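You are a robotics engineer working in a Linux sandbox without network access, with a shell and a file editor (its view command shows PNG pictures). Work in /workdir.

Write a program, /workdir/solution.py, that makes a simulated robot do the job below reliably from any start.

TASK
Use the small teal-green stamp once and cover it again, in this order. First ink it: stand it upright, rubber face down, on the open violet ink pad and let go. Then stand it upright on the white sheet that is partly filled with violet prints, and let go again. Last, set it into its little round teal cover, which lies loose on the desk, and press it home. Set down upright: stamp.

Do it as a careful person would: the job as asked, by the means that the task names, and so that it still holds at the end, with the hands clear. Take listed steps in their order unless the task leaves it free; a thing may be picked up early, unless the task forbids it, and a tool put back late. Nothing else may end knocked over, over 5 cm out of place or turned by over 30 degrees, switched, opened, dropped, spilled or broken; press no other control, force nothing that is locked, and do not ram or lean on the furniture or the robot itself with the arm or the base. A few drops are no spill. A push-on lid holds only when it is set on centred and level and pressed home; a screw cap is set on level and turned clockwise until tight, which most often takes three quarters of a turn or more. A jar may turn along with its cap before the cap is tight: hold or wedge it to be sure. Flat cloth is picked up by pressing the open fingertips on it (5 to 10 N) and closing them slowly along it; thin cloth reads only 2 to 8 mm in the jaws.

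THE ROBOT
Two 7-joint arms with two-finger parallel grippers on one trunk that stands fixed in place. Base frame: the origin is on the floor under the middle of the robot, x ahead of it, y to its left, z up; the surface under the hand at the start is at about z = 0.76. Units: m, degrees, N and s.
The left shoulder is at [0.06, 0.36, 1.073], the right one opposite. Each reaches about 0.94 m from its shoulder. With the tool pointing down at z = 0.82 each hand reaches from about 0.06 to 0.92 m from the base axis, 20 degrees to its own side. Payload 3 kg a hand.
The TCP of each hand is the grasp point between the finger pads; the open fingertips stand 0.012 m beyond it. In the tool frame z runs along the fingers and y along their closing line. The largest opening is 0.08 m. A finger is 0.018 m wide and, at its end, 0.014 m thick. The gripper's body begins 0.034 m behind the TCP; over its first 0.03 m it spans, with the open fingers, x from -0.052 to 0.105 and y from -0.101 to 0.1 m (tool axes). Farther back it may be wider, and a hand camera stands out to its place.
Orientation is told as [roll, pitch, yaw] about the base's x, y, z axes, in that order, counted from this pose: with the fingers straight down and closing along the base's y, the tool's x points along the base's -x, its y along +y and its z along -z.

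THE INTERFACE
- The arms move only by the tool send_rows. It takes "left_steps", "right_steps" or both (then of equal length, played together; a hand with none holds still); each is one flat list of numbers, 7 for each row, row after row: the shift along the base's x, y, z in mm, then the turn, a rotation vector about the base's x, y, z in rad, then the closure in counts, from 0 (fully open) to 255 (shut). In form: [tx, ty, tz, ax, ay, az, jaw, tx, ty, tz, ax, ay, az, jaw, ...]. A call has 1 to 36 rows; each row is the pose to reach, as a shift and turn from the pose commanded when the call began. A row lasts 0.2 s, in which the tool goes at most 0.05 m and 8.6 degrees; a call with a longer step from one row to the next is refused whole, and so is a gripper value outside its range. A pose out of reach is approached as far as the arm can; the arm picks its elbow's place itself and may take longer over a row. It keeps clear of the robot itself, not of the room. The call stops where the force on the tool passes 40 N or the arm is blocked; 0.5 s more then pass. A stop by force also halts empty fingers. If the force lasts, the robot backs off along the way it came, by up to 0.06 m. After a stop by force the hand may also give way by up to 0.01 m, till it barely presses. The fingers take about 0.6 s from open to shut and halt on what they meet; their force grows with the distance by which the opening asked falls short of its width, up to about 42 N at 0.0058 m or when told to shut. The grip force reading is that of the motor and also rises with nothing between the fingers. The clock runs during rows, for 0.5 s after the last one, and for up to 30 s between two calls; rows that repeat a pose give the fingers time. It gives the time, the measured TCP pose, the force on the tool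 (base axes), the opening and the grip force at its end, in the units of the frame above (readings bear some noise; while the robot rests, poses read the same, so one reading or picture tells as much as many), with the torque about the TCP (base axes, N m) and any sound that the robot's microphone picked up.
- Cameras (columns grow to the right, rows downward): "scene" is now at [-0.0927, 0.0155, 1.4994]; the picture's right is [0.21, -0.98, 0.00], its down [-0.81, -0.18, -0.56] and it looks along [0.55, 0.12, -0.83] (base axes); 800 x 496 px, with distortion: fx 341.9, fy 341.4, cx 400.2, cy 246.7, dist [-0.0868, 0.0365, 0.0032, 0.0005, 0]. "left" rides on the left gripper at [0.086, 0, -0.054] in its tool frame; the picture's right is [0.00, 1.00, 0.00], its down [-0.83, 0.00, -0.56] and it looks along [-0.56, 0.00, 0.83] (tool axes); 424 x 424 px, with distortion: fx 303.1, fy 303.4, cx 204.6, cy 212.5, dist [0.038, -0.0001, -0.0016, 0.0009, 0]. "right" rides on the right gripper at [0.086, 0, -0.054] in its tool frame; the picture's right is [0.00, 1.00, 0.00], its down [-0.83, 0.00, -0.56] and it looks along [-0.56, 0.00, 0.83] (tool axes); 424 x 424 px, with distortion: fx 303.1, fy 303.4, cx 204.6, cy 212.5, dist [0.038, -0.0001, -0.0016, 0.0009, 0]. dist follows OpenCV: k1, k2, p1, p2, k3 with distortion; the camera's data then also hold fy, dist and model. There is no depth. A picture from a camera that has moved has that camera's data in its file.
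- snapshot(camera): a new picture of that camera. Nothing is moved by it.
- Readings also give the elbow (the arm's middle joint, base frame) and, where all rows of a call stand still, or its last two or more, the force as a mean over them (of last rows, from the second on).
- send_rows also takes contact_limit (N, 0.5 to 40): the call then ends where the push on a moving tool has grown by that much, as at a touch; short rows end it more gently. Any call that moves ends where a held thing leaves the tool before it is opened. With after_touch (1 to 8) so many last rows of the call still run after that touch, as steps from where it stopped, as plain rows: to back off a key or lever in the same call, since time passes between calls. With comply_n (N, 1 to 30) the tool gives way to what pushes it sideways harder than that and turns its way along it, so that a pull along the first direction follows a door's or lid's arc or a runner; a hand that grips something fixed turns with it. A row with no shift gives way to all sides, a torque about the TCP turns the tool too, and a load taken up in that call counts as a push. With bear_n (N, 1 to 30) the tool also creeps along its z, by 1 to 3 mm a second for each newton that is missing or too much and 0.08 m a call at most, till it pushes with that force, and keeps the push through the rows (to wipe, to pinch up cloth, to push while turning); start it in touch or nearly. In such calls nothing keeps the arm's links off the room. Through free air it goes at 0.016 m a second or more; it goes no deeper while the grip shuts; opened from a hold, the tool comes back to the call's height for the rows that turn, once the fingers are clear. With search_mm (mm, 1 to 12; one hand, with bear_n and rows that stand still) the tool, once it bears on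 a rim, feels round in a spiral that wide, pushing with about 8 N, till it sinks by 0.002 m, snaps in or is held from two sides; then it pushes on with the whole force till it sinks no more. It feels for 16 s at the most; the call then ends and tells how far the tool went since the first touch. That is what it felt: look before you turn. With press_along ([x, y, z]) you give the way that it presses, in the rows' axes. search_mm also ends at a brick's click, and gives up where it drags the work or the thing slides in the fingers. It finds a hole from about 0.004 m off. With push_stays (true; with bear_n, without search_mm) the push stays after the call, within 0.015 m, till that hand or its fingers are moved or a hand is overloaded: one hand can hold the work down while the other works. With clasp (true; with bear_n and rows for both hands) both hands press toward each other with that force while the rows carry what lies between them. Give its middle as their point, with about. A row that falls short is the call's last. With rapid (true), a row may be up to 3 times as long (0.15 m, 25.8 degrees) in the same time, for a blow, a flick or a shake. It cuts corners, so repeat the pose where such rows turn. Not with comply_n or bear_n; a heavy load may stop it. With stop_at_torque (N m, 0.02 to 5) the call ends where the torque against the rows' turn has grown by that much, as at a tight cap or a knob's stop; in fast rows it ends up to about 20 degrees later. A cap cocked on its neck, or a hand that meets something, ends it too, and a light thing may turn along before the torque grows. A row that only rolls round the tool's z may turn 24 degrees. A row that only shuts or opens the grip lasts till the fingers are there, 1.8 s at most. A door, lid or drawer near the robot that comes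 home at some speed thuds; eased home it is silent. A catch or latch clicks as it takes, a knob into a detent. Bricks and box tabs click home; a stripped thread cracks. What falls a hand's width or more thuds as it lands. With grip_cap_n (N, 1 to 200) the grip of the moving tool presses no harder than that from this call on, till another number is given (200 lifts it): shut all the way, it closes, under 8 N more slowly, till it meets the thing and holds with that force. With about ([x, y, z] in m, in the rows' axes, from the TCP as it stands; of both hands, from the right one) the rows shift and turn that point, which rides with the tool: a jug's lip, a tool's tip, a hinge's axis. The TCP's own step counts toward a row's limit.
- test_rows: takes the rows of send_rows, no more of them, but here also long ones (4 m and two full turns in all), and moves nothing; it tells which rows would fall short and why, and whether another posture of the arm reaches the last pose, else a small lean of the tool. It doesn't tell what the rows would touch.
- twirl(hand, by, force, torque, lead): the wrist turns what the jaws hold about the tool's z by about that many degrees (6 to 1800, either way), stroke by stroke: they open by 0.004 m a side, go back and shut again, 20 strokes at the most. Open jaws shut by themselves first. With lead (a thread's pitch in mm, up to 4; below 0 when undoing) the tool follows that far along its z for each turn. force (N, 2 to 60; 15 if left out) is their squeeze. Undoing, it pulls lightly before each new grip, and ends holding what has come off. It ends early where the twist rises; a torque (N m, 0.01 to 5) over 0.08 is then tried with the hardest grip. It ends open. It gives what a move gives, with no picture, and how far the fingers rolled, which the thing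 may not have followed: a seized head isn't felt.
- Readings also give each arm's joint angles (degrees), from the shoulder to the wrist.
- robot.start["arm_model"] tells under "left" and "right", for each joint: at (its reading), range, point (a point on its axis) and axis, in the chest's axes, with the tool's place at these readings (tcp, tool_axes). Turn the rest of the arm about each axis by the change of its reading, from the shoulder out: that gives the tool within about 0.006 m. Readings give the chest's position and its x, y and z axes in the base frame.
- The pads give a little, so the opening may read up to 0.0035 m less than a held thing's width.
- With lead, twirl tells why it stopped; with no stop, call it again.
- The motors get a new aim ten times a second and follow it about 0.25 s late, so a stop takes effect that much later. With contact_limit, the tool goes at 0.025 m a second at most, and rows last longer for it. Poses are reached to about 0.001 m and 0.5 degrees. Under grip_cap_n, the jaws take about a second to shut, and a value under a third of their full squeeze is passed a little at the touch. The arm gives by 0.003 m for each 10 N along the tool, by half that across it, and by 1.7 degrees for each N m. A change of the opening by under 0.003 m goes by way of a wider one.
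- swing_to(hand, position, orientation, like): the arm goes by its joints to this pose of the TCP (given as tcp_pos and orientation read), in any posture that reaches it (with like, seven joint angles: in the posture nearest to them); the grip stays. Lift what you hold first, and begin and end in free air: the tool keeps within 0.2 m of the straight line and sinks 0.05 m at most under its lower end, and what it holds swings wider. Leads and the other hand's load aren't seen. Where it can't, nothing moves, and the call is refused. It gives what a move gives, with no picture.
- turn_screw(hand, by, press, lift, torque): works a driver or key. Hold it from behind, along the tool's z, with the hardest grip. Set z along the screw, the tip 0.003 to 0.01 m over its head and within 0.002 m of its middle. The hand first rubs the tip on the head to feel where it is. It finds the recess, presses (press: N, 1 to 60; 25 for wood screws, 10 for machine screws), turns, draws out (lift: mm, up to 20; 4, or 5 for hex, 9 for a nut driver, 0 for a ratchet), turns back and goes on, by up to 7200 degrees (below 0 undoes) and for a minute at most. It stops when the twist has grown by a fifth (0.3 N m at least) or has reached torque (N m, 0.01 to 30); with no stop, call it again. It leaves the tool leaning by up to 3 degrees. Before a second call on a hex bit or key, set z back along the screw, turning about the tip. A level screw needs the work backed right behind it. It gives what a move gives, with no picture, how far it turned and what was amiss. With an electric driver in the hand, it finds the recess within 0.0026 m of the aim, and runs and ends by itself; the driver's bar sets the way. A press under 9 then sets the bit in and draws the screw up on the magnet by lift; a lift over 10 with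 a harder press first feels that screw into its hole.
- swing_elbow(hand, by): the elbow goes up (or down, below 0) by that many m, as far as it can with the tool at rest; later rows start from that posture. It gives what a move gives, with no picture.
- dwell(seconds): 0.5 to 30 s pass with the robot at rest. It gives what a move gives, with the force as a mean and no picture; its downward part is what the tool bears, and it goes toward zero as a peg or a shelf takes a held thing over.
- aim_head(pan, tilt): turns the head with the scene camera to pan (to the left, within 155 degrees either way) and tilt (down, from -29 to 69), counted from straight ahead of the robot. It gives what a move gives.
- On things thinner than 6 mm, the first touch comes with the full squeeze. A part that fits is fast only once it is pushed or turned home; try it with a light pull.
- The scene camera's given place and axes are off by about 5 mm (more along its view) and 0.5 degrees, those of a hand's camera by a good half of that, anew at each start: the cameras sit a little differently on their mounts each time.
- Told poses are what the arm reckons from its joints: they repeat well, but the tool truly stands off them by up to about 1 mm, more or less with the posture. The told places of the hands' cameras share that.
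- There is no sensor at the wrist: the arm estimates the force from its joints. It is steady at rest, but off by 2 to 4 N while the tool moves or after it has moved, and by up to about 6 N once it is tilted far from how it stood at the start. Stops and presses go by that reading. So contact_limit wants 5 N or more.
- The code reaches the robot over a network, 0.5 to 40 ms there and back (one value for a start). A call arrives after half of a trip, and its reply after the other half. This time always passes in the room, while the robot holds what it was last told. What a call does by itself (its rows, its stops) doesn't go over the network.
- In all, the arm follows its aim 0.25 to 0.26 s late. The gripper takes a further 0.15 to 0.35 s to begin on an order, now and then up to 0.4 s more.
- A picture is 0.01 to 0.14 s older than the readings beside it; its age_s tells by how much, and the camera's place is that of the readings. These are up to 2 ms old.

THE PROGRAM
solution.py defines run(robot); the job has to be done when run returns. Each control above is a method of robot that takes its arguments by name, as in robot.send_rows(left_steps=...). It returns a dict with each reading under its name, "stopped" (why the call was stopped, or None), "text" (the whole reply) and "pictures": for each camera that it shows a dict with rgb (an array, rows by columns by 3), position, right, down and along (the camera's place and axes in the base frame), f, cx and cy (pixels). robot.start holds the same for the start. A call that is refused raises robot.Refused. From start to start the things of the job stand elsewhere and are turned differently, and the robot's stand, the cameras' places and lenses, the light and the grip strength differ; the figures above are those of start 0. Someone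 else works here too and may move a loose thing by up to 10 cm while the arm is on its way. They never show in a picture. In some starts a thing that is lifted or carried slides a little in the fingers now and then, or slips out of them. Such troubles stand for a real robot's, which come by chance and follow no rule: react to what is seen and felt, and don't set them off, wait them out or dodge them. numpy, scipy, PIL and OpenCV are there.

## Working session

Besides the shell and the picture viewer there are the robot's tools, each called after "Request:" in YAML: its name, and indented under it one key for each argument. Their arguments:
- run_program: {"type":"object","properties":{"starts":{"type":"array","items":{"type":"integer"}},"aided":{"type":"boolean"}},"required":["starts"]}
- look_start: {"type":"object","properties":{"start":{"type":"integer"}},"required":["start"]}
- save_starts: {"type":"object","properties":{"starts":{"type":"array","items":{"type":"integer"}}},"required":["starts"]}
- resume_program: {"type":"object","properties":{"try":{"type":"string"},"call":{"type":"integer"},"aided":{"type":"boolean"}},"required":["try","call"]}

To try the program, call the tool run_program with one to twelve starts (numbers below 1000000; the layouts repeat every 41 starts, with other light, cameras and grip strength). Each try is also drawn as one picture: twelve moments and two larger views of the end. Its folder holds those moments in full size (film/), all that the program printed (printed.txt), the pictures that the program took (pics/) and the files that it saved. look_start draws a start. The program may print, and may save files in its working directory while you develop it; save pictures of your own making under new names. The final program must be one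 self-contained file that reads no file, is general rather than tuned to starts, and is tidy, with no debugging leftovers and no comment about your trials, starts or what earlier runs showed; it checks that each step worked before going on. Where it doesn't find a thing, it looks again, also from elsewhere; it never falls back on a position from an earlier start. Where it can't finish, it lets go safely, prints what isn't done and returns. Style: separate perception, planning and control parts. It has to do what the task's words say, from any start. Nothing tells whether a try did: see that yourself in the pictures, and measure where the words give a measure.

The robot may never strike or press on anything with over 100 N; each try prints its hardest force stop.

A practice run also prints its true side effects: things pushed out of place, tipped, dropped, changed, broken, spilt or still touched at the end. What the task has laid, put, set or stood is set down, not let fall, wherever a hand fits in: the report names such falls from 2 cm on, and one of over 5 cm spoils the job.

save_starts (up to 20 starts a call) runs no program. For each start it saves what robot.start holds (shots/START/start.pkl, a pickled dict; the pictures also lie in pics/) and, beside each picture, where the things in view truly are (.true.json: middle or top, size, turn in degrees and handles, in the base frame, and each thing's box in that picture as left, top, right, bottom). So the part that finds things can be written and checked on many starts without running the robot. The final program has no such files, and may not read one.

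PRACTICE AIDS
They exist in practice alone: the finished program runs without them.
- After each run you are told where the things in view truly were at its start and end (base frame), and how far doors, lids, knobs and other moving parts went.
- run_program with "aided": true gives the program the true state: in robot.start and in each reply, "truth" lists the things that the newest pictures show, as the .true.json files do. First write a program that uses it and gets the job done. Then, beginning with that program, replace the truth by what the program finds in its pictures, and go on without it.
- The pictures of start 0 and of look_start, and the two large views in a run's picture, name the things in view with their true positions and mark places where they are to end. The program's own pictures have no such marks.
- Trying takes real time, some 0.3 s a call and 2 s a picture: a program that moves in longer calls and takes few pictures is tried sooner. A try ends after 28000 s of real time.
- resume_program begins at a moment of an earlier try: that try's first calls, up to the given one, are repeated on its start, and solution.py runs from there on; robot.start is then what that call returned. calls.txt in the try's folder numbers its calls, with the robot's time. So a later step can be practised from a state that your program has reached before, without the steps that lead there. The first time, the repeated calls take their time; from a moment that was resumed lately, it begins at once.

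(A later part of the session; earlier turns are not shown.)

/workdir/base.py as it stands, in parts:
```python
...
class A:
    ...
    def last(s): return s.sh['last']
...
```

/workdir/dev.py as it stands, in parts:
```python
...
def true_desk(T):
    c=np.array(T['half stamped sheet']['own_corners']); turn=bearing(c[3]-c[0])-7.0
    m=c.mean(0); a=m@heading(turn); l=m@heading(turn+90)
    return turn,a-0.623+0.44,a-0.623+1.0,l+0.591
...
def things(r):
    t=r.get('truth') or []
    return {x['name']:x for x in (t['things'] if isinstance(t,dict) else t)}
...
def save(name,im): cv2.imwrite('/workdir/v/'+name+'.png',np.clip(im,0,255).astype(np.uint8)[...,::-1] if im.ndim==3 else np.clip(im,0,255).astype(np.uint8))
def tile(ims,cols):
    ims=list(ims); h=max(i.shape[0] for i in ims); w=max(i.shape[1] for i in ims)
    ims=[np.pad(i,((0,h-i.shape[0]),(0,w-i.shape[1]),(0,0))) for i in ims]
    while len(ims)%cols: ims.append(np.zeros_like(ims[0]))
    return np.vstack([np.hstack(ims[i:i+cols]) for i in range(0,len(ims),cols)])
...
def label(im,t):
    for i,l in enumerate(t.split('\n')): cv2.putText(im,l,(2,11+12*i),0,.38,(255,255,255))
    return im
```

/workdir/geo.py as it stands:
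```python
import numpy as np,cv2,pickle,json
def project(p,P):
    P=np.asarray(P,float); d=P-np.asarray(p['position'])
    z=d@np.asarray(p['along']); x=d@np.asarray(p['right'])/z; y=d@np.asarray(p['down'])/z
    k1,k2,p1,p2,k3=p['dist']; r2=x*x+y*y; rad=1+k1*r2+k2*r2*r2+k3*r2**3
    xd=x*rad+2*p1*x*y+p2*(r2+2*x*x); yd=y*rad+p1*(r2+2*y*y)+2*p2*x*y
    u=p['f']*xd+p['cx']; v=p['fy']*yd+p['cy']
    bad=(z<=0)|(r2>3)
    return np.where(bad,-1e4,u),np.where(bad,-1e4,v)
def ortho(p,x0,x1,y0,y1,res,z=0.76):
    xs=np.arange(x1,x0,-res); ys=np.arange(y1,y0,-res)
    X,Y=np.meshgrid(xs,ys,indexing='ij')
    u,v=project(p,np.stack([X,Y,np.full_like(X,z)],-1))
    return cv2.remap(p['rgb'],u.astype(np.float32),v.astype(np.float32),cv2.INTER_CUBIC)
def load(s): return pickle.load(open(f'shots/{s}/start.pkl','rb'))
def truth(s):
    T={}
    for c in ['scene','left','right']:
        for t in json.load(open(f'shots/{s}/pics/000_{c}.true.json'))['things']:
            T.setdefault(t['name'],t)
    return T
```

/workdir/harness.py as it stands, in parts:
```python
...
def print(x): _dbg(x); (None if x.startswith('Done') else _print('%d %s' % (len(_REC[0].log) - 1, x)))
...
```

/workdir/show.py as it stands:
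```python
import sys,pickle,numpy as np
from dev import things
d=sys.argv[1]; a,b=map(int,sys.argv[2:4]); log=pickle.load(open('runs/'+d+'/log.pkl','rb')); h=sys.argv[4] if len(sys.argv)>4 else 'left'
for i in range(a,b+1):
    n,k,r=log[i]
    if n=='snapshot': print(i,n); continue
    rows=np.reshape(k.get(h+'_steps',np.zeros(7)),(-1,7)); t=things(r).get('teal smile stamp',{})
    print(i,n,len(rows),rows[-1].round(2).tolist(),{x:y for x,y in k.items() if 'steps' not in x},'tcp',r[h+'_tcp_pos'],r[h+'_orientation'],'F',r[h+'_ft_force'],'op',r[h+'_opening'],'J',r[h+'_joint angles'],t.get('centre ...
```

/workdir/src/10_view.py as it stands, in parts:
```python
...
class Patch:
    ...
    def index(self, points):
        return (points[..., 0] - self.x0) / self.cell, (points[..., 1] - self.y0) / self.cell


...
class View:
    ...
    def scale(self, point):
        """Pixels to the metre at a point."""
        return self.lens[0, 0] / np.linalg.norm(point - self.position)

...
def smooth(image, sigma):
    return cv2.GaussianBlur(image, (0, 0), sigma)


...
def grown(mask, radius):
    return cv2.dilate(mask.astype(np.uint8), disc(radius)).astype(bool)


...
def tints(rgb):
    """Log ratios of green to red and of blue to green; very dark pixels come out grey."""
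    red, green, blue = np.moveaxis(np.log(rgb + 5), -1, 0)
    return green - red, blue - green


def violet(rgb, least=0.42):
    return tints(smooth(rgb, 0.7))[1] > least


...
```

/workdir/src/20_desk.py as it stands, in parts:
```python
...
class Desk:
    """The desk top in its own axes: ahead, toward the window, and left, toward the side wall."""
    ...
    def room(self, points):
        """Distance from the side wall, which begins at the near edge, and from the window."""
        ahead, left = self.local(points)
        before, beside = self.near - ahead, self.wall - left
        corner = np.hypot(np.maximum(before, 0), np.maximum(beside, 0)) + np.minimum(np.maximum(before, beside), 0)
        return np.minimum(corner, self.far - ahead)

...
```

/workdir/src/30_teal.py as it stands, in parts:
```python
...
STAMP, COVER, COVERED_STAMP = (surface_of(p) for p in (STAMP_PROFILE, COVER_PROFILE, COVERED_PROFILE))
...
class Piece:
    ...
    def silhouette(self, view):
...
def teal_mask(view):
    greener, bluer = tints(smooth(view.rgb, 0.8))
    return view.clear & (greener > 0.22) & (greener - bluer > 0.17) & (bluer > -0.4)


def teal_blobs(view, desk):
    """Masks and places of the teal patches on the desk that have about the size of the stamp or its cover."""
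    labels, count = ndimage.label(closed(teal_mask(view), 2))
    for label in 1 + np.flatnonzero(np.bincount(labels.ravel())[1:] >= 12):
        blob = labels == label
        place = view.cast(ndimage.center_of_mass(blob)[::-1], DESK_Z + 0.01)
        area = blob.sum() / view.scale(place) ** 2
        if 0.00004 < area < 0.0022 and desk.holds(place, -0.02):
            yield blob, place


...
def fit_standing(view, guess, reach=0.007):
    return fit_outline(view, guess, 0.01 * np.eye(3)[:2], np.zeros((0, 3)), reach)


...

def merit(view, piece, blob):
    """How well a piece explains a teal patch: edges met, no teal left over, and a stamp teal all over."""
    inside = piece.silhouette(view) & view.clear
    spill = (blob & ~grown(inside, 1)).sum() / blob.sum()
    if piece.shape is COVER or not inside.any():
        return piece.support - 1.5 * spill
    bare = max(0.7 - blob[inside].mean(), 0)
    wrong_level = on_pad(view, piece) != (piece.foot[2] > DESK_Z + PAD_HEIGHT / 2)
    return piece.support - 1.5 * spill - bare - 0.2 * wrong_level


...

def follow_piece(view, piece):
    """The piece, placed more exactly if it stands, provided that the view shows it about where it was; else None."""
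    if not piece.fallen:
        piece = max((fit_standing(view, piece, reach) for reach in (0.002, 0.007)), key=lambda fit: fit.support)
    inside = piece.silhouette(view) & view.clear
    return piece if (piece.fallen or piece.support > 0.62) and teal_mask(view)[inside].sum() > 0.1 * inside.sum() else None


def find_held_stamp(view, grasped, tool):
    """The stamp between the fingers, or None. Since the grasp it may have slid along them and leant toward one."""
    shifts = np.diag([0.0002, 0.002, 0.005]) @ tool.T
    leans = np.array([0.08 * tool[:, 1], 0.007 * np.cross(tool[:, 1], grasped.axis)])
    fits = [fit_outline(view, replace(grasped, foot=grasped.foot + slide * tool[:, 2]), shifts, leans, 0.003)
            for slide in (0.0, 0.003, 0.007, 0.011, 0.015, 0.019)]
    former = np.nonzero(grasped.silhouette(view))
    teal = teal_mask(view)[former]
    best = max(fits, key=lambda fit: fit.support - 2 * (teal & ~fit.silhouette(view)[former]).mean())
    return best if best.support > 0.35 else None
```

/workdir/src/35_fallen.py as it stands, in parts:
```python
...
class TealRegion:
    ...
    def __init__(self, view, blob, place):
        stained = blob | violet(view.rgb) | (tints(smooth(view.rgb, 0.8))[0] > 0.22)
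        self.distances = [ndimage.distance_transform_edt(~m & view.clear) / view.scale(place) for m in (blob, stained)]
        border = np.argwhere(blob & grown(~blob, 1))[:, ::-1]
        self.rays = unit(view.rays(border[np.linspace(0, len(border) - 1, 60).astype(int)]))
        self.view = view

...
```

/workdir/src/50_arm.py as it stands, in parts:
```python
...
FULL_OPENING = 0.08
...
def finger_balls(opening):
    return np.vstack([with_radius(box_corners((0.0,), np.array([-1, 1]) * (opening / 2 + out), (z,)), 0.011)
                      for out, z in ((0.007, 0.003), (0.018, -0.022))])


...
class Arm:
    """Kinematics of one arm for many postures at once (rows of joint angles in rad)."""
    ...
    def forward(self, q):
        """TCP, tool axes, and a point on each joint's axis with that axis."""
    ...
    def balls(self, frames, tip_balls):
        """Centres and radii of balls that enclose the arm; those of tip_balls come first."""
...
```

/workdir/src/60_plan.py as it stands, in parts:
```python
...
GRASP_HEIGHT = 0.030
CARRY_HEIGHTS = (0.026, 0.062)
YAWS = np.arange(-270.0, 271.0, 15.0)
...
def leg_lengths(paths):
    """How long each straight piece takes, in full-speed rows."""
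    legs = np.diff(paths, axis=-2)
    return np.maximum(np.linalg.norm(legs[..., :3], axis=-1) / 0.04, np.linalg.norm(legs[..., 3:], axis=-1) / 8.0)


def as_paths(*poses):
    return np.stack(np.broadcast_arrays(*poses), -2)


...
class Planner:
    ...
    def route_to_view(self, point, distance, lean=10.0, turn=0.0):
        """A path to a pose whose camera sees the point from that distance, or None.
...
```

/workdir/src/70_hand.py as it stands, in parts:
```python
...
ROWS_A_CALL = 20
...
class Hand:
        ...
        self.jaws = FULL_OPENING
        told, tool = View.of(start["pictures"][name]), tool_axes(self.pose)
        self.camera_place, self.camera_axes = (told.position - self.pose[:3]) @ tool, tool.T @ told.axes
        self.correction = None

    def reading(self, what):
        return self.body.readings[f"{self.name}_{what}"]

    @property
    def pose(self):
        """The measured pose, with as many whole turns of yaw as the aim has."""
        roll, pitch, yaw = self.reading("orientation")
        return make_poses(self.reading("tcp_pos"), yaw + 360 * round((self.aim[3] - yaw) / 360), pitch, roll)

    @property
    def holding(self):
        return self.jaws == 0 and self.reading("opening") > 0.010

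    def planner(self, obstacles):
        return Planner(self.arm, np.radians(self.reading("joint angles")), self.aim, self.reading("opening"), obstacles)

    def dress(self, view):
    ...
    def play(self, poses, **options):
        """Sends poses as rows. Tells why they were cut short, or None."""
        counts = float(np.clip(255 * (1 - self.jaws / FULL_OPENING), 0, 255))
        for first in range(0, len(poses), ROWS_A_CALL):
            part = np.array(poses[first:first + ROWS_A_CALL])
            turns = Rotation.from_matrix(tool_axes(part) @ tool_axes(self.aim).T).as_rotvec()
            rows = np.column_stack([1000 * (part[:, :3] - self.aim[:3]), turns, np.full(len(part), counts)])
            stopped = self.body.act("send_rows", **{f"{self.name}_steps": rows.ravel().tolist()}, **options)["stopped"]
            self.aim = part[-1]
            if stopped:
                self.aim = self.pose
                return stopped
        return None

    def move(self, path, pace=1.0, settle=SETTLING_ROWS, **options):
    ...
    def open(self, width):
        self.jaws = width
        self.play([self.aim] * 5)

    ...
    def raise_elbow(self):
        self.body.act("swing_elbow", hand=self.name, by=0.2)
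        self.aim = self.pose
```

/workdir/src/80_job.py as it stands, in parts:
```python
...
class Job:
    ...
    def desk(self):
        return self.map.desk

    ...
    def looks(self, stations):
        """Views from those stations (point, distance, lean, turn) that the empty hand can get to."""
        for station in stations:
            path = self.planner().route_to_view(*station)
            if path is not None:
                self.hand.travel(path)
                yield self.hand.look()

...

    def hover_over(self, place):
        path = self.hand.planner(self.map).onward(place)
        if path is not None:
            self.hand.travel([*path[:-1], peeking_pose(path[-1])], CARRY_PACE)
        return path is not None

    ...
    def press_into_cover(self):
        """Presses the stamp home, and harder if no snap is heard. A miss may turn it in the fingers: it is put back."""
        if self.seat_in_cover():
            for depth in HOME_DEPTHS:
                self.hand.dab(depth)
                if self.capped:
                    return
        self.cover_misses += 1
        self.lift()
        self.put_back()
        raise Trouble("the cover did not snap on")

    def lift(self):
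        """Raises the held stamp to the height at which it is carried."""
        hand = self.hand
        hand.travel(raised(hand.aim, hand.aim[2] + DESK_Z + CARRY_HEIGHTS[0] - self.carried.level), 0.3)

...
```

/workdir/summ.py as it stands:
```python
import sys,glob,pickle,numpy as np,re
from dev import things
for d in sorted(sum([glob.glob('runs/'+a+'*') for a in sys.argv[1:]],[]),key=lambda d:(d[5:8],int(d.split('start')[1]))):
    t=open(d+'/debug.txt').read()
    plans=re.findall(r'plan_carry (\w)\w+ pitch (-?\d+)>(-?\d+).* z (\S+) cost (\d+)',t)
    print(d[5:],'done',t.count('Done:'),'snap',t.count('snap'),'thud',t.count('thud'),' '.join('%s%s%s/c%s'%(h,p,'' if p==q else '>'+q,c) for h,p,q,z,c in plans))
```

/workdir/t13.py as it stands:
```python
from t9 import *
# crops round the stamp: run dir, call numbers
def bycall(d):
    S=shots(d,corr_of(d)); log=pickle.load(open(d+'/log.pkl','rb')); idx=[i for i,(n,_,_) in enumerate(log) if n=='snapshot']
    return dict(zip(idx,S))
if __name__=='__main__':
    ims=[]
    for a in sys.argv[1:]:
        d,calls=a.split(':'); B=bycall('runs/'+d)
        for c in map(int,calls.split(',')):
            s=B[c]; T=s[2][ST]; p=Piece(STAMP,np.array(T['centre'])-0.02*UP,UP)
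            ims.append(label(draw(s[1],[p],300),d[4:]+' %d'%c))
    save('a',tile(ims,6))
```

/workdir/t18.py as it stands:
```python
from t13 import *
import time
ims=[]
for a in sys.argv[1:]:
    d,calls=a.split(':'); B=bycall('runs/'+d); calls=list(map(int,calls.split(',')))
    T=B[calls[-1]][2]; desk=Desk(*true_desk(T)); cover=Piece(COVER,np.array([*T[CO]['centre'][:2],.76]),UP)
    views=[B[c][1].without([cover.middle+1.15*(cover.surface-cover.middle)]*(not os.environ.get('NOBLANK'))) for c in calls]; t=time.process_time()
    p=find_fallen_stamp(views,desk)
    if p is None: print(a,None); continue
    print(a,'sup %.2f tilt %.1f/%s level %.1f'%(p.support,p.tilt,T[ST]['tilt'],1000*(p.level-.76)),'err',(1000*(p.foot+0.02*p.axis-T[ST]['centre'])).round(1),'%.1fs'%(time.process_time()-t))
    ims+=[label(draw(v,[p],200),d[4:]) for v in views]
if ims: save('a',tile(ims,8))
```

```bash
cd /workdir && python3 summ.py 027; cat > track.py <<'EOF'
import sys,pickle,numpy as np
from dev import things
log=pickle.load(open('runs/'+sys.argv[1]+'/log.pkl','rb')); last={}
for i,(n,k,r) in enumerate(log):
    for name,t in things(r).items():
        c=np.array(t['centre'])
        if name in last and np.linalg.norm(c-last[name][0])>0.004 and (len(sys.argv)<3 or sys.argv[2] in name): print(i,'(last seen %d)'%last[name][1],name,last[name][0],'->',c,'tilt',t.get('tilt'))
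        last[name]=(c,i)
EOF
python3 track.py 027_start22 pad; head -30 runs/027_start22/debug.txt | cut -c1-170; python3 show.py 027_start22 21 33 | cut -c1-220
```

```text
027_start15 done 3 snap 1 thud 0 l0/c17 l0/c10 l0/c6
027_start19 done 3 snap 1 thud 0 l0/c12 l0/c6 l0/c11 l-18/c34
027_start20 done 3 snap 1 thud 0 l0/c11 l0/c6 l0/c10
027_start22 done 0 snap 0 thud 1 l0/c11 l0/c9 l0/c7 l0/c7 l0/c7 l0/c7
027_start23 done 3 snap 1 thud 0 l0/c15 l0/c6 l0/c5 l-18/c32
027_start24 done 2 snap 0 thud 0 l0/c13 l0/c10 l0/c11 l1/c33 l1/c34 l1>7/c36 l1/c34 l1/c34 l1/c34 l1>12/c34 l1>7/c36 l1/c34
027_start25 done 3 snap 1 thud 0 l0/c16 l0/c9 l0/c12
027_start27 done 3 snap 1 thud 0 l44/c74 l0/c13 l0/c4 l0/c10
027_start28 done 3 snap 1 thud 0 l0/c13 l-18/c28 l44/c90
027_start29 done 3 snap 1 thud 0 l0/c12 l0/c5 l0/c7 l0/c7
027_start30 done 3 snap 1 thud 0 l0/c15 l0/c11 l0/c7 l0/c4
027_start31 done 3 snap 1 thud 0 l0/c18 l-18/c28 l-18/c28
29 (last seen 28) violet ink pad [0.489 0.245 0.766] -> [0.474 0.273 0.766] tilt 0
31 (last seen 30) violet ink pad [0.474 0.273 0.766] -> [0.457 0.302 0.766] tilt 0
33 (last seen 32) violet ink pad [0.457 0.302 0.766] -> [0.438 0.331 0.766] tilt 0
35 (last seen 34) violet ink pad [0.438 0.331 0.766] -> [0.514 0.331 0.766] tilt 0
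37 (last seen 36) violet ink pad [0.514 0.331 0.766] -> [0.466 0.388 0.766] tilt 0
39 (last seen 38) violet ink pad [0.466 0.388 0.766] -> [0.918 0.295 0.006] tilt 180
   13 find sheet True [ 547. -163.  760.]
   21 calibrate [-0.2  2.9  3.1  2.6  1.7 -6.2]
   21 find pad True [490. 244. 772.]
   21 find cover True [705.2  44.8 762. ] sup 1.00 err [ 1.2 -0.2 -0.1] true tilt 0
   21 find stamp True [581.2 115.  760. ] tilt 0 sup 1.00 err [ 1.2  0.  -0.4] true tilt 0
   21 plan_carry left pitch 0>0 yaw 45>45 z 0.816 cost 11
   23 find stamp True [580.1 113.9 760. ] tilt 0 sup 0.98 err [ 0.1 -1.1 -0.4] true tilt 0
   26 find stamp True [580.4 113.9 760. ] tilt 0 sup 0.89 err [ 0.4 -1.1 -0.4] true tilt 0
   30 look_holding foot [ 1.2 -4.4 45.2] axis [-0.4  7.6] sup 0.78 open 14.8 z 12.1 tilt 8.2 err [ 2.   1.4 -1.4] true tilt 8
   30 find pad True [474. 272. 772.]
   32 look_holding foot [ 1.3 -2.6 45.4] axis [-0.6  4.6] sup 0.95 open 14.8 z 11.6 tilt 5.1 err [ 2.9  0.6 -1.8] true tilt 4
   32 find pad True [456. 302. 772.]
   34 look_holding foot [ 1.  -1.6 45.1] axis [-0.2  2. ] sup 0.84 open 14.8 z 11.9 tilt 2.5 err [ 3.   1.5 -1.5] true tilt 3
   34 find pad False
   36 look_holding foot [ 1.1 -0.8 45.4] axis [-0.4  1.1] sup 0.69 open 14.8 z 11.0 tilt 1.4 err [ 2.4  1.2 -1.3] true tilt 2
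   36 find pad False
   38 look_holding foot [ 1.1 -0.3 45.2] axis [-0.5 -0.5] sup 0.90 open 14.8 z 10.9 tilt 0.7 err [ 1.8  2.3 -1.4] true tilt 1
   38 find pad False
   [39 send_rows] heard: thud
   40 look_holding foot [ 1.1 -0.2 45.4] axis [-0.5 -0. ] sup 0.77 open 14.8 z 6.8 tilt 0.6 err [ 1.6  1.7 -1.5] true tilt 1
   40 find pad False
   43 look_holding foot [ 1.1 -0.6 45.3] axis [-0.3  0.4] sup 0.78 open 14.8 z 10.7 tilt 0.7 err [ 1.5  2.4 -1.6] true tilt 1
   43 find pad False
   46 look_holding foot [ 1.1 -0.6 46.2] axis [-0.5  1.5] sup 0.80 open 14.8 z 9.0 tilt 1.9 err [ 0.5  1.9 -2.3] true tilt 1
   46 find pad False
   48 look_holding foot [ 1.2 -0.8 45.3] axis [-0.4  0.9] sup 0.66 open 14.8 z 10.8 tilt 1.3 err [ 1.2  2.  -1.5] true tilt 1
   48 find pad False
   54 find pad False
   56 find pad False
   58 find pad False
21 snapshot
22 send_rows 13 [-62.86, 240.61, -85.4, 0.09, -0.19, 0.67, 95.62] {} tcp [0.581, 0.1153, 0.8447] [-0.2, 0.1, 45.0] F [0.1, -0.5, 1.7] op 0.05 J [28.6, 24.6, -3.4, 121.9, 2.8, 33.4, 68.2] [0.58, 0.115, 0.78] 0 
23 snapshot
24 send_rows 6 [-0.9, -1.45, -24.7, 0.0, 0.0, -0.0, 95.62] {} tcp [0.5803, 0.114, 0.82] [-0.2, 0.1, 45.0] F [0.3, -0.5, 1.3] op 0.05 J [28.5, 27.7, -3.1, 121.6, 3.1, 30.6, 68.1] [0.58, 0.115, 0.78] 0 
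25 send_rows 14 [-0.2, -0.15, -30.0, 0.0, 0.0, -0.0, 95.62] {'contact_limit': 10.0} tcp [0.5806, 0.1134, 0.7904] [0.2, -0.3, 45.0] F [0.2, -0.4, 0.9] op 0.05 J [28.8, 31.7, -3.2, 120.5, 3.0, 27.9, 68.5] [0.58, 0.115, 0.7
26 snapshot
27 send_rows 5 [-0.17, 0.47, -0.4, -0.0, -0.0, -0.0, 95.62] {'contact_limit': 10.0} tcp [0.5806, 0.1134, 0.7903] [0.2, -0.3, 45.0] F [0.3, -0.5, 0.9] op 0.05 J [28.8, 31.7, -3.2, 120.5, 3.0, 27.9, 68.5] [0.58, 0.115, 0.7
28 send_rows 7 [0.0, 0.0, 0.0, 0.0, 0.0, 0.0, 255.0] {'grip_cap_n': 25.0} tcp [0.5806, 0.1147, 0.7898] [-0.2, 0.0, 45.0] F [0.9, -0.8, 0.1] op 0.0184 J [28.3, 31.6, -2.8, 120.8, 3.5, 27.4, 67.8] [0.58, 0.115, 0.78] 0 
29 send_rows 19 [-86.36, 134.84, 25.7, -0.01, 0.0, -0.0, 255.0] {} tcp [0.4944, 0.2486, 0.8173] [-0.5, 0.2, 45.0] F [1.0, -2.6, 4.7] op 0.0148 J [19.9, 14.0, -4.8, 147.0, 4.9, 18.8, 55.6] [0.493, 0.245, 0.793] 8 
30 snapshot
31 send_rows 12 [-16.06, 27.74, -1.3, 0.0, 0.0, 0.0, 255.0] {} tcp [0.4788, 0.2773, 0.817] [-0.4, 0.1, 45.1] F [1.1, 1.1, 5.9] op 0.0148 J [17.7, 11.8, -5.7, 150.9, 4.9, 17.1, 52.5] [0.476, 0.275, 0.793] 4 
32 snapshot
33 send_rows 11 [-18.52, 29.0, -1.0, 0.0, 0.0, 0.0, 255.0] {} tcp [0.4608, 0.3059, 0.8169] [-0.5, 0.0, 45.0] F [2.5, 0.2, 8.7] op 0.0148 J [15.2, 9.5, -6.5, 155.1, 5.3, 15.1, 48.7] [0.458, 0.303, 0.793] 3 
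```

View /workdir/runs/027_start22/film.png

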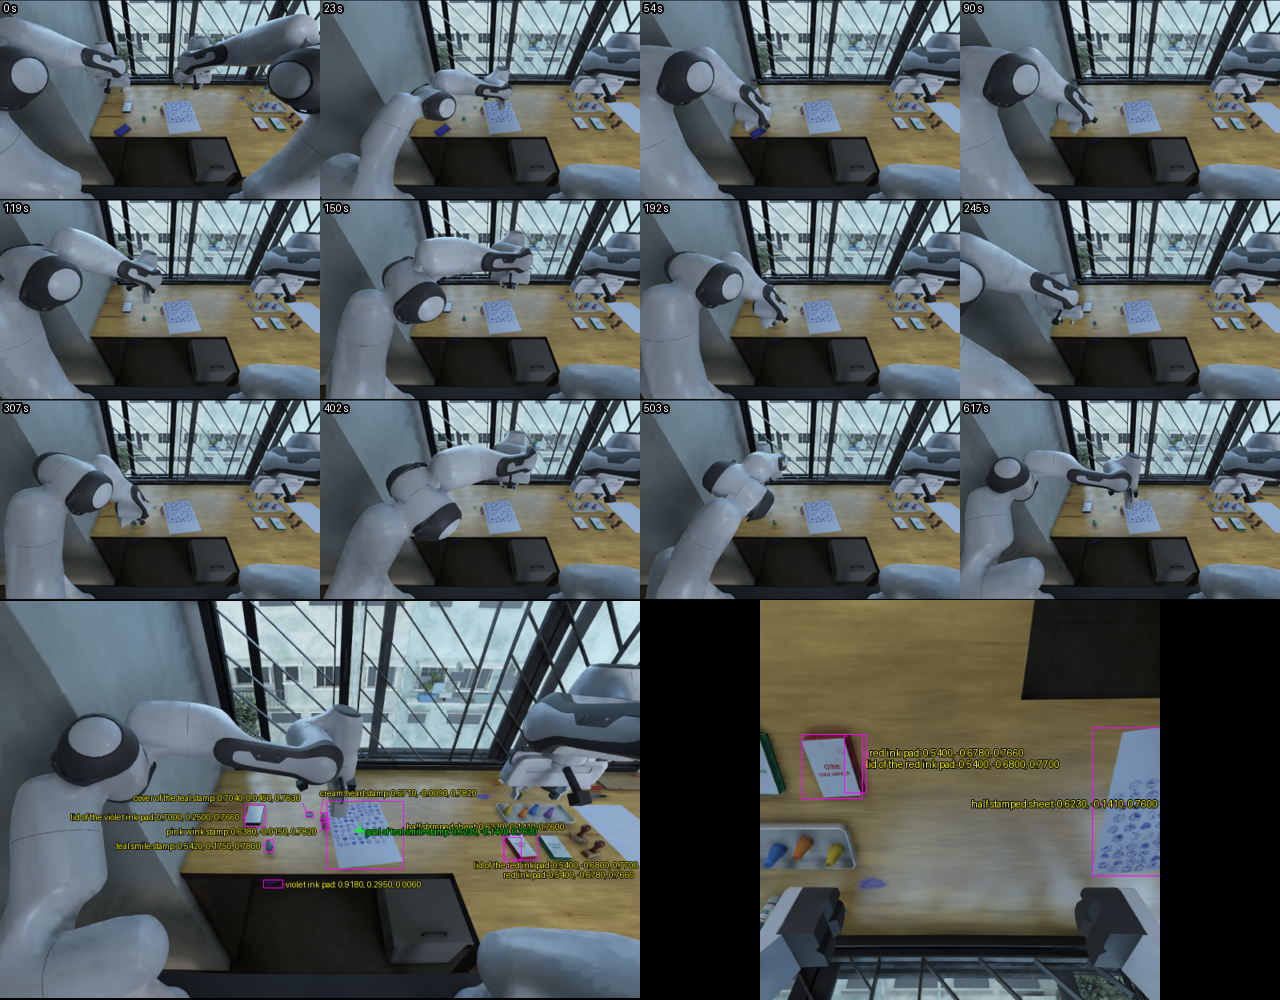

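```bash
cd /workdir && python3 show.py 027_start22 349 359 | cut -c1-230; cat > gaps.py <<'EOF'
from t4 import *
d=sys.argv[1]; log=pickle.load(open('runs/'+d+'/log.pkl','rb')); s=int(d.split('start')[1])
st=log[0][2]; T=things(st); t,n,f,w=true_desk(T); desk=Desk(t,n,f,w); arm=Arm(st['arm_model']['left'],st['chest position'],st['chest axes'])
out=[]
for i,(n,k,r) in enumerate(log):
    if 'left_elbow' not in r: continue
    q=np.radians(r['left_joint angles'])[None]; c,rad=arm.balls(arm.forward(q),finger_balls(0.02)); w=(desk.room(c)-rad)[0]
    out.append((i,w.min(),w.argmin(),r['left_elbow'],r['left_joint angles']))
for o in out:
    if o[1]<float(sys.argv[2]): print(o[0],'gap %.3f ball %d'%o[1:3],*o[3:])
print(desk)
EOF
python3 gaps.py 027_start22 0.03; sed -n '/Done: stamp/,$p' runs/027_start24/debug.txt | head -24 | cut -c1-170; python3 t18.py 027_start24:69 2>&1 | tail -5
```

```text
349 snapshot
350 send_rows 7 [8.35, -107.14, -0.3, -0.0, -0.0, -0.17, 95.62] {} tcp [0.5802, 0.0941, 0.9649] [0.2, 9.1, -80.9] F [0.7, 0.3, -0.8] op 0.0497 J [152.4, -31.6, -116.5, 110.9, -38.4, 66.5, -27.5] [0.542, 0.175, 0.78] 0 
351 snapshot
352 send_rows 20 [6.84, -109.82, 0.2, -0.0, 0.0, -0.14, 95.62] {} tcp [0.5872, -0.0159, 0.9653] [-0.1, 9.1, -89.0] F [0.0, 0.3, 0.8] op 0.0497 J [163.8, -55.6, -105.6, 92.9, -58.4, 84.0, -21.1] [0.542, 0.175, 0.78] 0 
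353 send_rows 3 [0.0, 0.0, 0.0, 0.0, 0.0, 0.0, 95.62] {} tcp [0.5872, -0.0158, 0.9654] [-0.1, 9.1, -89.0] F [0.1, 0.4, 0.8] op 0.0497 J [163.8, -55.7, -105.6, 92.9, -58.5, 84.0, -21.1] [0.542, 0.175, 0.78] 0 
354 snapshot
355 send_rows 9 [-52.98, -42.54, -38.48, -0.41, -0.1, 0.41, 95.62] {} tcp [0.5772, -0.025, 0.9597] [0.0, 5.0, -85.3] F [0.3, 0.4, 1.4] op 0.0497 J [161.6, -56.2, -104.4, 96.3, -58.1, 79.3, -16.2] [0.542, 0.175, 0.78] 0 stopped in 
356 send_rows 3 [0.0, 0.0, 0.0, 0.0, 0.0, 0.0, 95.62] {} tcp [0.5771, -0.0251, 0.9597] [0.0, 5.0, -85.3] F [0.3, 0.3, 1.4] op 0.0497 J [161.6, -56.2, -104.4, 96.3, -58.1, 79.3, -16.2] [0.542, 0.175, 0.78] 0 
357 send_rows 20 [-69.05, 211.97, -71.31, -0.07, -0.06, 1.12, 95.62] {} tcp [0.574, -0.026, 0.9598] [0.0, 5.0, -85.3] F [0.7, 0.0, 1.5] op 0.0497 J [161.5, -56.1, -104.2, 96.7, -58.0, 79.3, -15.8] [0.542, 0.175, 0.78] 0 stopped in
358 send_rows 3 [0.0, 0.0, 0.0, 0.0, 0.0, 0.0, 95.62] {} tcp [0.574, -0.026, 0.9598] [0.0, 5.0, -85.3] F [0.7, -0.1, 1.4] op 0.0497 J [161.5, -56.1, -104.2, 96.7, -58.0, 79.3, -15.8] [0.542, 0.175, 0.78] 0 
359 send_rows 20 [-68.23, 203.48, -71.41, -0.07, -0.07, 1.38, 95.62] {} tcp [0.5586, -0.0299, 0.9606] [-0.2, 5.2, -85.8] F [0.3, -0.7, 1.4] op 0.0497 J [160.9, -55.4, -103.4, 98.9, -57.6, 79.0, -14.7] [0.542, 0.175, 0.78] 0 stoppe
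37 gap 0.015 ball 43 [0.213, 0.3438, 1.3609] [13.4, 13.6, -13.6, 148.4, 10.8, 18.5, 64.7]
39 gap 0.023 ball 38 [0.1731, 0.3529, 1.3793] [14.8, 5.8, -15.5, 163.1, 8.8, 11.3, 65.7]
120 gap 0.020 ball 40 [0.212, 0.3309, 1.3599] [21.7, 14.2, -20.9, 148.5, 16.2, 18.8, 75.8]
122 gap 0.021 ball 36 [0.169, 0.348, 1.3812] [24.3, 5.3, -24.3, 163.2, 10.8, 12.2, 79.3]
188 gap 0.016 ball 43 [0.212, 0.3011, 1.3559] [38.0, 16.8, -35.1, 147.6, 27.5, 20.6, 52.8]
190 gap 0.024 ball 37 [0.1701, 0.33, 1.379] [44.0, 6.9, -41.6, 162.3, 19.0, 13.5, 58.9]
256 gap 0.016 ball 43 [0.209, 0.2581, 1.3449] [54.8, 22.4, -49.8, 146.0, 43.3, 25.2, 41.9]
258 gap 0.024 ball 38 [0.169, 0.2921, 1.3732] [65.4, 11.8, -58.5, 161.0, 39.2, 16.1, 44.4]
324 gap 0.015 ball 43 [0.2031, 0.1951, 1.3162] [68.8, 33.4, -62.5, 143.7, 59.6, 34.8, 31.1]
326 gap 0.022 ball 38 [0.1609, 0.2202, 1.35] [80.8, 24.0, -70.1, 157.8, 60.7, 26.3, 29.4]
355 gap 0.027 ball 60 [0.3451, 0.371, 1.2321] [161.6, -56.2, -104.4, 96.3, -58.1, 79.3, -16.2]
356 gap 0.027 ball 60 [0.3451, 0.371, 1.2321] [161.6, -56.2, -104.4, 96.3, -58.1, 79.3, -16.2]
357 gap 0.027 ball 60 [0.3451, 0.371, 1.2321] [161.5, -56.1, -104.2, 96.7, -58.0, 79.3, -15.8]
358 gap 0.027 ball 60 [0.3451, 0.371, 1.2321] [161.5, -56.1, -104.2, 96.7, -58.0, 79.3, -15.8]
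359 gap 0.027 ball 60 [0.342, 0.373, 1.2369] [160.9, -55.4, -103.4, 98.9, -57.6, 79.0, -14.7]
360 gap 0.027 ball 60 [0.342, 0.373, 1.2369] [160.9, -55.4, -103.4, 98.9, -57.6, 79.0, -14.7]
361 gap 0.028 ball 60 [0.342, 0.373, 1.2369] [160.9, -55.3, -103.2, 99.3, -57.5, 78.9, -14.3]
362 gap 0.028 ball 60 [0.342, 0.373, 1.2369] [160.9, -55.3, -103.2, 99.3, -57.5, 78.9, -14.3]
363 gap 0.028 ball 60 [0.3399, 0.3739, 1.241] [160.4, -54.8, -102.2, 100.7, -56.8, 79.1, -13.4]
364 gap 0.028 ball 60 [0.3399, 0.3739, 1.241] [160.3, -54.7, -102.1, 100.8, -56.7, 79.1, -13.4]
365 gap 0.029 ball 60 [0.3391, 0.3739, 1.2421] [160.3, -54.6, -102.1, 101.0, -56.7, 79.0, -13.0]
Desk(turn=np.float64(-0.04237485122434581), near=np.float64(0.4406042952397918), far=np.float64(1.0006042952397918), wall=np.float64(0.450211167138574))
Done: stamp the sheet.
   54 plan_carry left pitch 0>0 yaw -60>-60 z 0.816 cost 11
   56 find stamp True [ 601.2 -209.9  760. ] tilt 0 sup 0.95 err [ 0.2 -0.9 -0.4] true tilt 0
   59 find stamp True [ 601.4 -209.8  760. ] tilt 0 sup 0.86 err [ 0.4 -0.8 -0.4] true tilt 0
   [63 send_rows] stopped in row 10 (left hand): the held thing left the tool; the commanded pose is now the
On the way to the teal cover: the left arm was stopped in row 10 (left hand): the held thing left the tool; the commanded pose is now the measured one.
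   68 find lost False
   70 find lost True [720.   23.3 774.2] tilt 101 level 0 err [-0.1 -0.3 -0.5] true tilt 101
   70 plan_carry left pitch 1>1 yaw 29>-205 z 0.796 cost 33
   72 find stamp True [720.   23.3 774.2] tilt 101 sup 0.00 err [-0.1 -0.3 -0.5] true tilt 101
   75 find stamp False
On the way to the teal cover: the stamp is not where it was.
   78 find lost False
   80 find lost True [720.1  23.6 774.2] tilt 101 level 0 err [ 0.1 -0.2 -0.5] true tilt 101
   80 plan_carry left pitch 1>1 yaw 28>-205 z 0.796 cost 34
   82 find stamp True [720.1  23.6 774.2] tilt 101 sup 0.00 err [ 0.1 -0.2 -0.5] true tilt 101
   85 find stamp False
On the way to the teal cover: the stamp is not where it was.
   88 find lost False
   90 find lost True [719.9  22.9 773.3] tilt 94 level 0 err [-0.1 -0.3  0.8] true tilt 101
   90 plan_carry left pitch 1>7 yaw 30>-208 z 0.799 cost 36
   92 find stamp True [719.9  22.9 773.3] tilt 94 sup 0.00 err [-0.1 -0.3  0.8] true tilt 101
   95 find stamp False
On the way to the teal cover: the stamp is not where it was.
Traceback (most recent call last):
  File "/workdir/t18.py", line 6, in <module>
    T=B[calls[-1]][2]; desk=Desk(*true_desk(T)); cover=Piece(COVER,np.array([*T[CO]['centre'][:2],.76]),UP)
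      ~^^^^^^^^^^^
KeyError: 69
```

```bash
cd /workdir && python3 show.py 027_start24 71 76 | cut -c1-230; python3 track.py 027_start24 | tail -14; cat > t29.py <<'EOF'
from t13 import *
B=bycall('runs/'+sys.argv[1]); ims=[]
for c in map(int,sys.argv[2:]):
    v=B[c][1]; im=v.rgb*1.3; im[~v.clear]*=[1,.6,.6]; ims.append(label(im[::-1,::-1].copy(),str(c)))
save('a',tile(ims,4))
EOF
python3 t29.py 027_start24 70 72 75 155
```

```text
71 send_rows 8 [20.63, 10.76, -92.24, 0.01, -0.01, -0.14, 140.25] {} tcp [0.7461, 0.0382, 0.8311] [0.2, 1.0, 29.1] F [-1.2, 1.0, 0.5] op 0.0358 J [26.0, 55.6, -1.6, 68.1, 2.5, 57.1, 52.9] [0.737, 0.033, 0.771] 101 
72 snapshot
73 send_rows 6 [-0.27, -0.44, -24.74, -0.0, -0.0, 0.0, 140.25] {} tcp [0.7461, 0.0374, 0.8069] [0.2, 1.0, 29.1] F [-0.5, -0.1, -0.7] op 0.0358 J [26.1, 58.1, -1.5, 67.3, 2.5, 55.4, 52.9] [0.737, 0.033, 0.771] 101 
74 send_rows 14 [-0.27, 0.36, -30.54, -0.0, -0.0, 0.0, 140.25] {'contact_limit': 10.0} tcp [0.7457, 0.0377, 0.7762] [-0.3, 1.1, 29.5] F [-1.0, -0.7, 0.5] op 0.0358 J [25.9, 61.2, -1.4, 66.3, 2.8, 52.9, 53.0] [0.737, 0.033, 0.771] 
75 snapshot
76 send_rows 10 [0.0, 0.0, 83.8, 0.0, 0.0, 0.0, 140.25] {} tcp [0.7454, 0.0376, 0.8602] [-0.3, 1.1, 29.5] F [-1.1, 0.3, -0.9] op 0.0358 J [26.0, 52.6, -1.6, 69.1, 2.7, 58.8, 53.1] [0.737, 0.033, 0.771] 101 
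29 (last seen 28) teal smile stamp [0.752 0.138 0.78 ] -> [0.582 0.143 0.793] tilt 5
29 (last seen 28) violet ink pad [0.577 0.149 0.766] -> [0.565 0.143 0.766] tilt 0
31 (last seen 30) teal smile stamp [0.582 0.143 0.793] -> [0.566 0.139 0.793] tilt 1
31 (last seen 30) violet ink pad [0.565 0.143 0.766] -> [0.558 0.141 0.766] tilt 0
45 (last seen 44) teal smile stamp [0.565 0.139 0.793] -> [ 0.594 -0.12   0.805] tilt 0
46 (last seen 45) teal smile stamp [ 0.594 -0.12   0.805] -> [ 0.604 -0.215  0.805] tilt 0
48 (last seen 47) teal smile stamp [ 0.604 -0.215  0.805] -> [ 0.601 -0.21   0.785] tilt 0
50 (last seen 49) teal smile stamp [ 0.601 -0.21   0.785] -> [ 0.602 -0.211  0.78 ] tilt 0
62 (last seen 61) teal smile stamp [ 0.601 -0.21   0.78 ] -> [ 0.659 -0.014  0.808] tilt 1
63 (last seen 62) teal smile stamp [ 0.659 -0.014  0.808] -> [0.737 0.033 0.771] tilt 101
```

View /workdir/v/a.png

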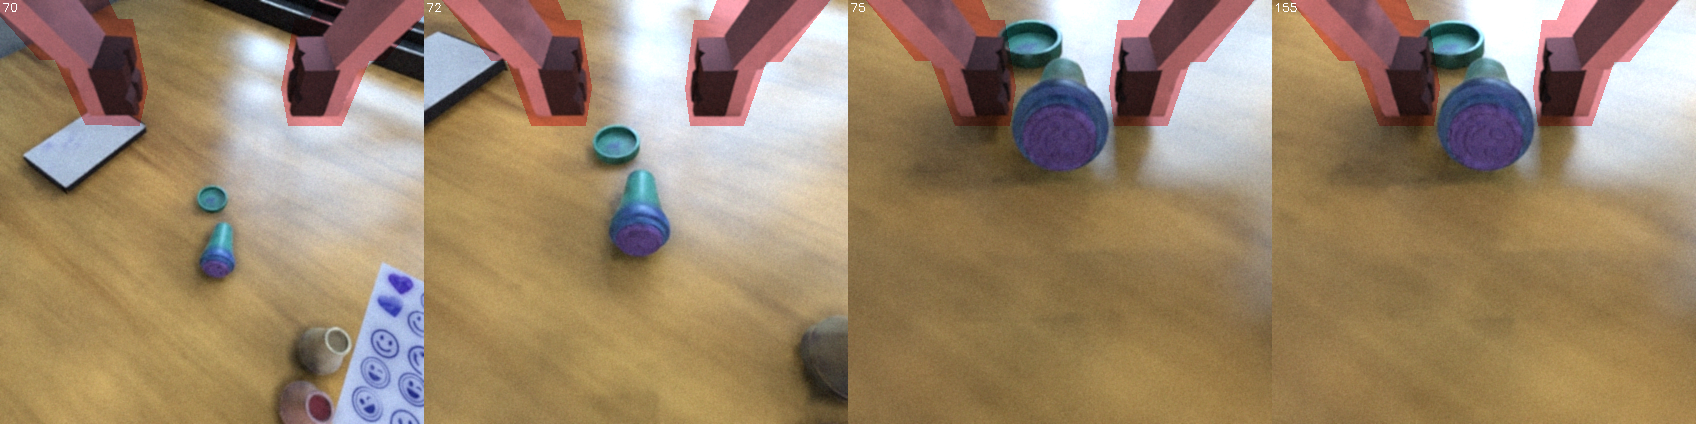

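```bash
cd /workdir && python3 - <<'EOF'
import glob,pickle,numpy as np
for d in sorted(glob.glob('runs/02[67]*')):
    log=pickle.load(open(d+'/log.pkl','rb')); J=np.array([r['left_joint angles'] for n,k,r in log[5:] if 'left_joint angles' in r])
    print(d[5:],'J3 %d..%d J1 %d..%d'%(J[:,2].min(),J[:,2].max(),J[:,0].min(),J[:,0].max()),end=' | ')
EOF
echo; grep -A3 swing_elbow runs/027_start15/calls.txt | head -5 | cut -c1-200; python3 - <<'EOF'
import pickle
log=pickle.load(open('/workdir/runs/027_start15/log.pkl','rb'))
for i,(n,k,r) in enumerate(log[:8]):
    if 'left_joint angles' in r: print(i,n,r['time'],r['left_joint angles'],r['left_elbow'],r['text'].splitlines()[-1][:200] if n=='swing_elbow' else '')
EOF
```

```text
026_start11 J3 -31..18 J1 13..57 | 026_start13 J3 -9..18 J1 13..55 | 026_start14 J3 -2..22 J1 -4..39 | 026_start16 J3 -9..20 J1 12..58 | 026_start17 J3 -13..17 J1 6..49 | 026_start18 J3 -12..20 J1 11..56 | 026_start21 J3 -12..22 J1 6..43 | 026_start26 J3 -12..21 J1 9..44 | 026_start27 J3 -19..20 J1 3..30 | 026_start28 J3 -16..26 J1 5..49 | 026_start34 J3 -3..32 J1 -5..45 | 026_start9 J3 -17..23 J1 9..52 | 027_start15 J3 4..17 J1 -1..30 | 027_start19 J3 -8..17 J1 5..50 | 027_start20 J3 4..19 J1 10..40 | 027_start22 J3 -121..18 J1 11..163 | 027_start23 J3 -7..17 J1 6..48 | 027_start24 J3 -2..26 J1 6..40 | 027_start25 J3 -7..19 J1 10..44 | 027_start27 J3 5..24 J1 -3..35 | 027_start28 J3 -15..26 J1 4..46 | 027_start29 J3 -10..22 J1 8..46 | 027_start30 J3 -4..20 J1 2..41 | 027_start31 J3 3..18 J1 10..39 | 
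3 6.3 s swing_elbow
4 9.7 s send_rows
5 9.7 s snapshot
6 12.3 s send_rows
0 start 0.0 [5.8, -16.5, 8.2, 150.7, 3.3, 45.7, 11.5] [0.048, 0.349, 1.3991] 
1 send_rows 3.4 [5.8, -16.5, 8.2, 150.7, 3.3, 45.7, 11.5] [0.048, 0.349, 1.3991] 
2 send_rows 5.5 [9.3, -30.7, 10.6, 143.6, 5.9, 66.8, 16.1] [-0.0329, 0.36, 1.3859] 
3 swing_elbow 6.3 [9.3, -30.7, 10.6, 143.6, 5.9, 66.8, 16.1] [-0.0329, 0.36, 1.3859] head pan, tilt: [2.0, 48.1]
4 send_rows 9.7 [3.0, 50.8, 2.9, 35.8, -2.1, 117.6, 0.7] [0.3559, 0.3401, 1.209] 
6 send_rows 12.3 [6.9, 19.8, 7.3, 88.8, -2.1, 83.4, 1.5] [0.2409, 0.3269, 1.343] 
```

```bash
cd /workdir && python3 - <<'EOF'
def sub(p,a,b,n=1):
    s=open(p).read(); assert s.count(a)>=1,(p,a); open(p,'w').write(s.replace(a,b))
sub('src/60_plan.py','CARRY_HEIGHTS = (0.026, 0.062)','CARRY_HEIGHTS = (0.034, 0.062)       # enough to clear the low things even if the stamp slides to the fingertips')
sub('src/30_teal.py','''def teal_blobs(''','''def stained_mask(view):
    """All that may be part of the stamp once it has ink on it."""
    return view.clear & (violet(view.rgb) | (tints(smooth(view.rgb, 0.8))[0] > 0.22))


def teal_blobs(''')
s=open('src/30_teal.py').read(); a=s.index('def follow_piece'); b=s.index('def find_held_stamp')
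s=s[:a]+'''def follow_piece(view, piece):
    """The piece, placed more exactly if it stands, provided that the view shows it about where it was; else None."""
    if piece.fallen:
        return piece if share_of(stained_mask(view), view, piece) > 0.5 else None
    piece = max((fit_standing(view, piece, reach) for reach in (0.002, 0.007)), key=lambda fit: fit.support)
    return piece if piece.support > 0.62 and share_of(teal_mask(view), view, piece) > 0.1 else None


'''+s[b:]
a=s.index('def merit(')
s=s[:a]+'''def share_of(mask, view, piece):
    """How much of what the view shows of a piece lies in a mask."""
    inside = piece.silhouette(view) & view.clear
    return mask[inside].sum() / max(inside.sum(), 1)


'''+s[a:]
s=s.replace('''    inside = piece.silhouette(view) & view.clear
    spill = (blob & ~grown(inside, 1)).sum() / blob.sum()
    if piece.shape is COVER or not inside.any():
        return piece.support - 1.5 * spill
    bare = max(0.7 - blob[inside].mean(), 0)
''','''    spill = (blob & ~grown(piece.silhouette(view) & view.clear, 1)).sum() / blob.sum()
    if piece.shape is COVER:
        return piece.support - 1.5 * spill
    bare = max(0.7 - share_of(blob, view, piece), 0)
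''')
open('src/30_teal.py','w').write(s)
sub('src/35_fallen.py','''        stained = blob | violet(view.rgb) | (tints(smooth(view.rgb, 0.8))[0] > 0.22)
        self.distances = [ndimage.distance_transform_edt(~m & view.clear) / view.scale(place) for m in (blob, stained)]
''','''        self.distances = [ndimage.distance_transform_edt(~mask & view.clear) / view.scale(place)
                          for mask in (blob, blob | stained_mask(view))]
''')
sub('src/80_job.py','''    def hover_over(self, place):
        path =''','''    def hover_over(self, place):
        self.lift()
        path =''')
sub('src/80_job.py','''        self.cover_misses += 1
        self.lift()
''','''        self.cover_misses += 1
''')
sub('src/80_job.py','''        for station in stations:
            path = self.planner().route_to_view(*station)''','''        for station in stations:
            if self.hand.twisted and self.desk.room(self.hand.pose[:3]) > 0.25:
                self.hand.raise_elbow()
            path = self.planner().route_to_view(*station)''')
sub('src/70_hand.py','''    def planner(self, obstacles):''','''    @property
    def twisted(self):
        """Whether the elbow has wandered far to one side, as it does over many moves."""
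        return abs(self.reading("joint angles")[2]) > 45

    def planner(self, obstacles):''')
sub('src/70_hand.py','''            self.aim = part[-1]
            if stopped:
                self.aim = self.pose
                return stopped
        return None
''','''            self.aim = self.pose if stopped else part[-1]
            if stopped:
                if "blocked" in stopped:
                    self.retrace(np.array([origin, *poses[:first + ROWS_A_CALL]]))
                return stopped
        return None

    def retrace(self, poses):
        """Goes back by a few of the poses among which the arm was stopped."""
        reached = np.argmin(leg_lengths(as_paths(poses, self.aim)))
        self.play(poses[:reached][:-4:-1])
''')
sub('src/70_hand.py','''        counts = float(np.clip(255 * (1 - self.jaws / FULL_OPENING), 0, 255))
''','''        origin, counts = self.aim, float(np.clip(255 * (1 - self.jaws / FULL_OPENING), 0, 255))
''')
EOF
sed -n '/def lift/,/def let_go/p' src/80_job.py; grep -n "HOVER\|CRUISE" src/*.py
```

```text
    def lift(self):
        """Raises the held stamp to the height at which it is carried."""
        hand = self.hand
        hand.travel(raised(hand.aim, hand.aim[2] + DESK_Z + CARRY_HEIGHTS[0] - self.carried.level), 0.3)

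    def let_go(self, level):
src/60_plan.py:9:CRUISE_HEIGHT = 0.10
src/60_plan.py:10:HOVER = 0.055
src/60_plan.py:125:        first, last = raised(start, DESK_Z + CRUISE_HEIGHT), raised(goals, DESK_Z + CRUISE_HEIGHT)
src/60_plan.py:178:        hovers = shifted(grasps, HOVER * UP)
src/80_job.py:278:        self.hand.travel(shifted(self.hand.aim, HOVER * UP), 0.4)
src/80_job.py:305:        hand.travel(raised(hand.aim, DESK_Z + CRUISE_HEIGHT), 0.4)
src/80_job.py:340:            self.hand.travel(raised(self.hand.aim, DESK_Z + CRUISE_HEIGHT), 0.4)
```

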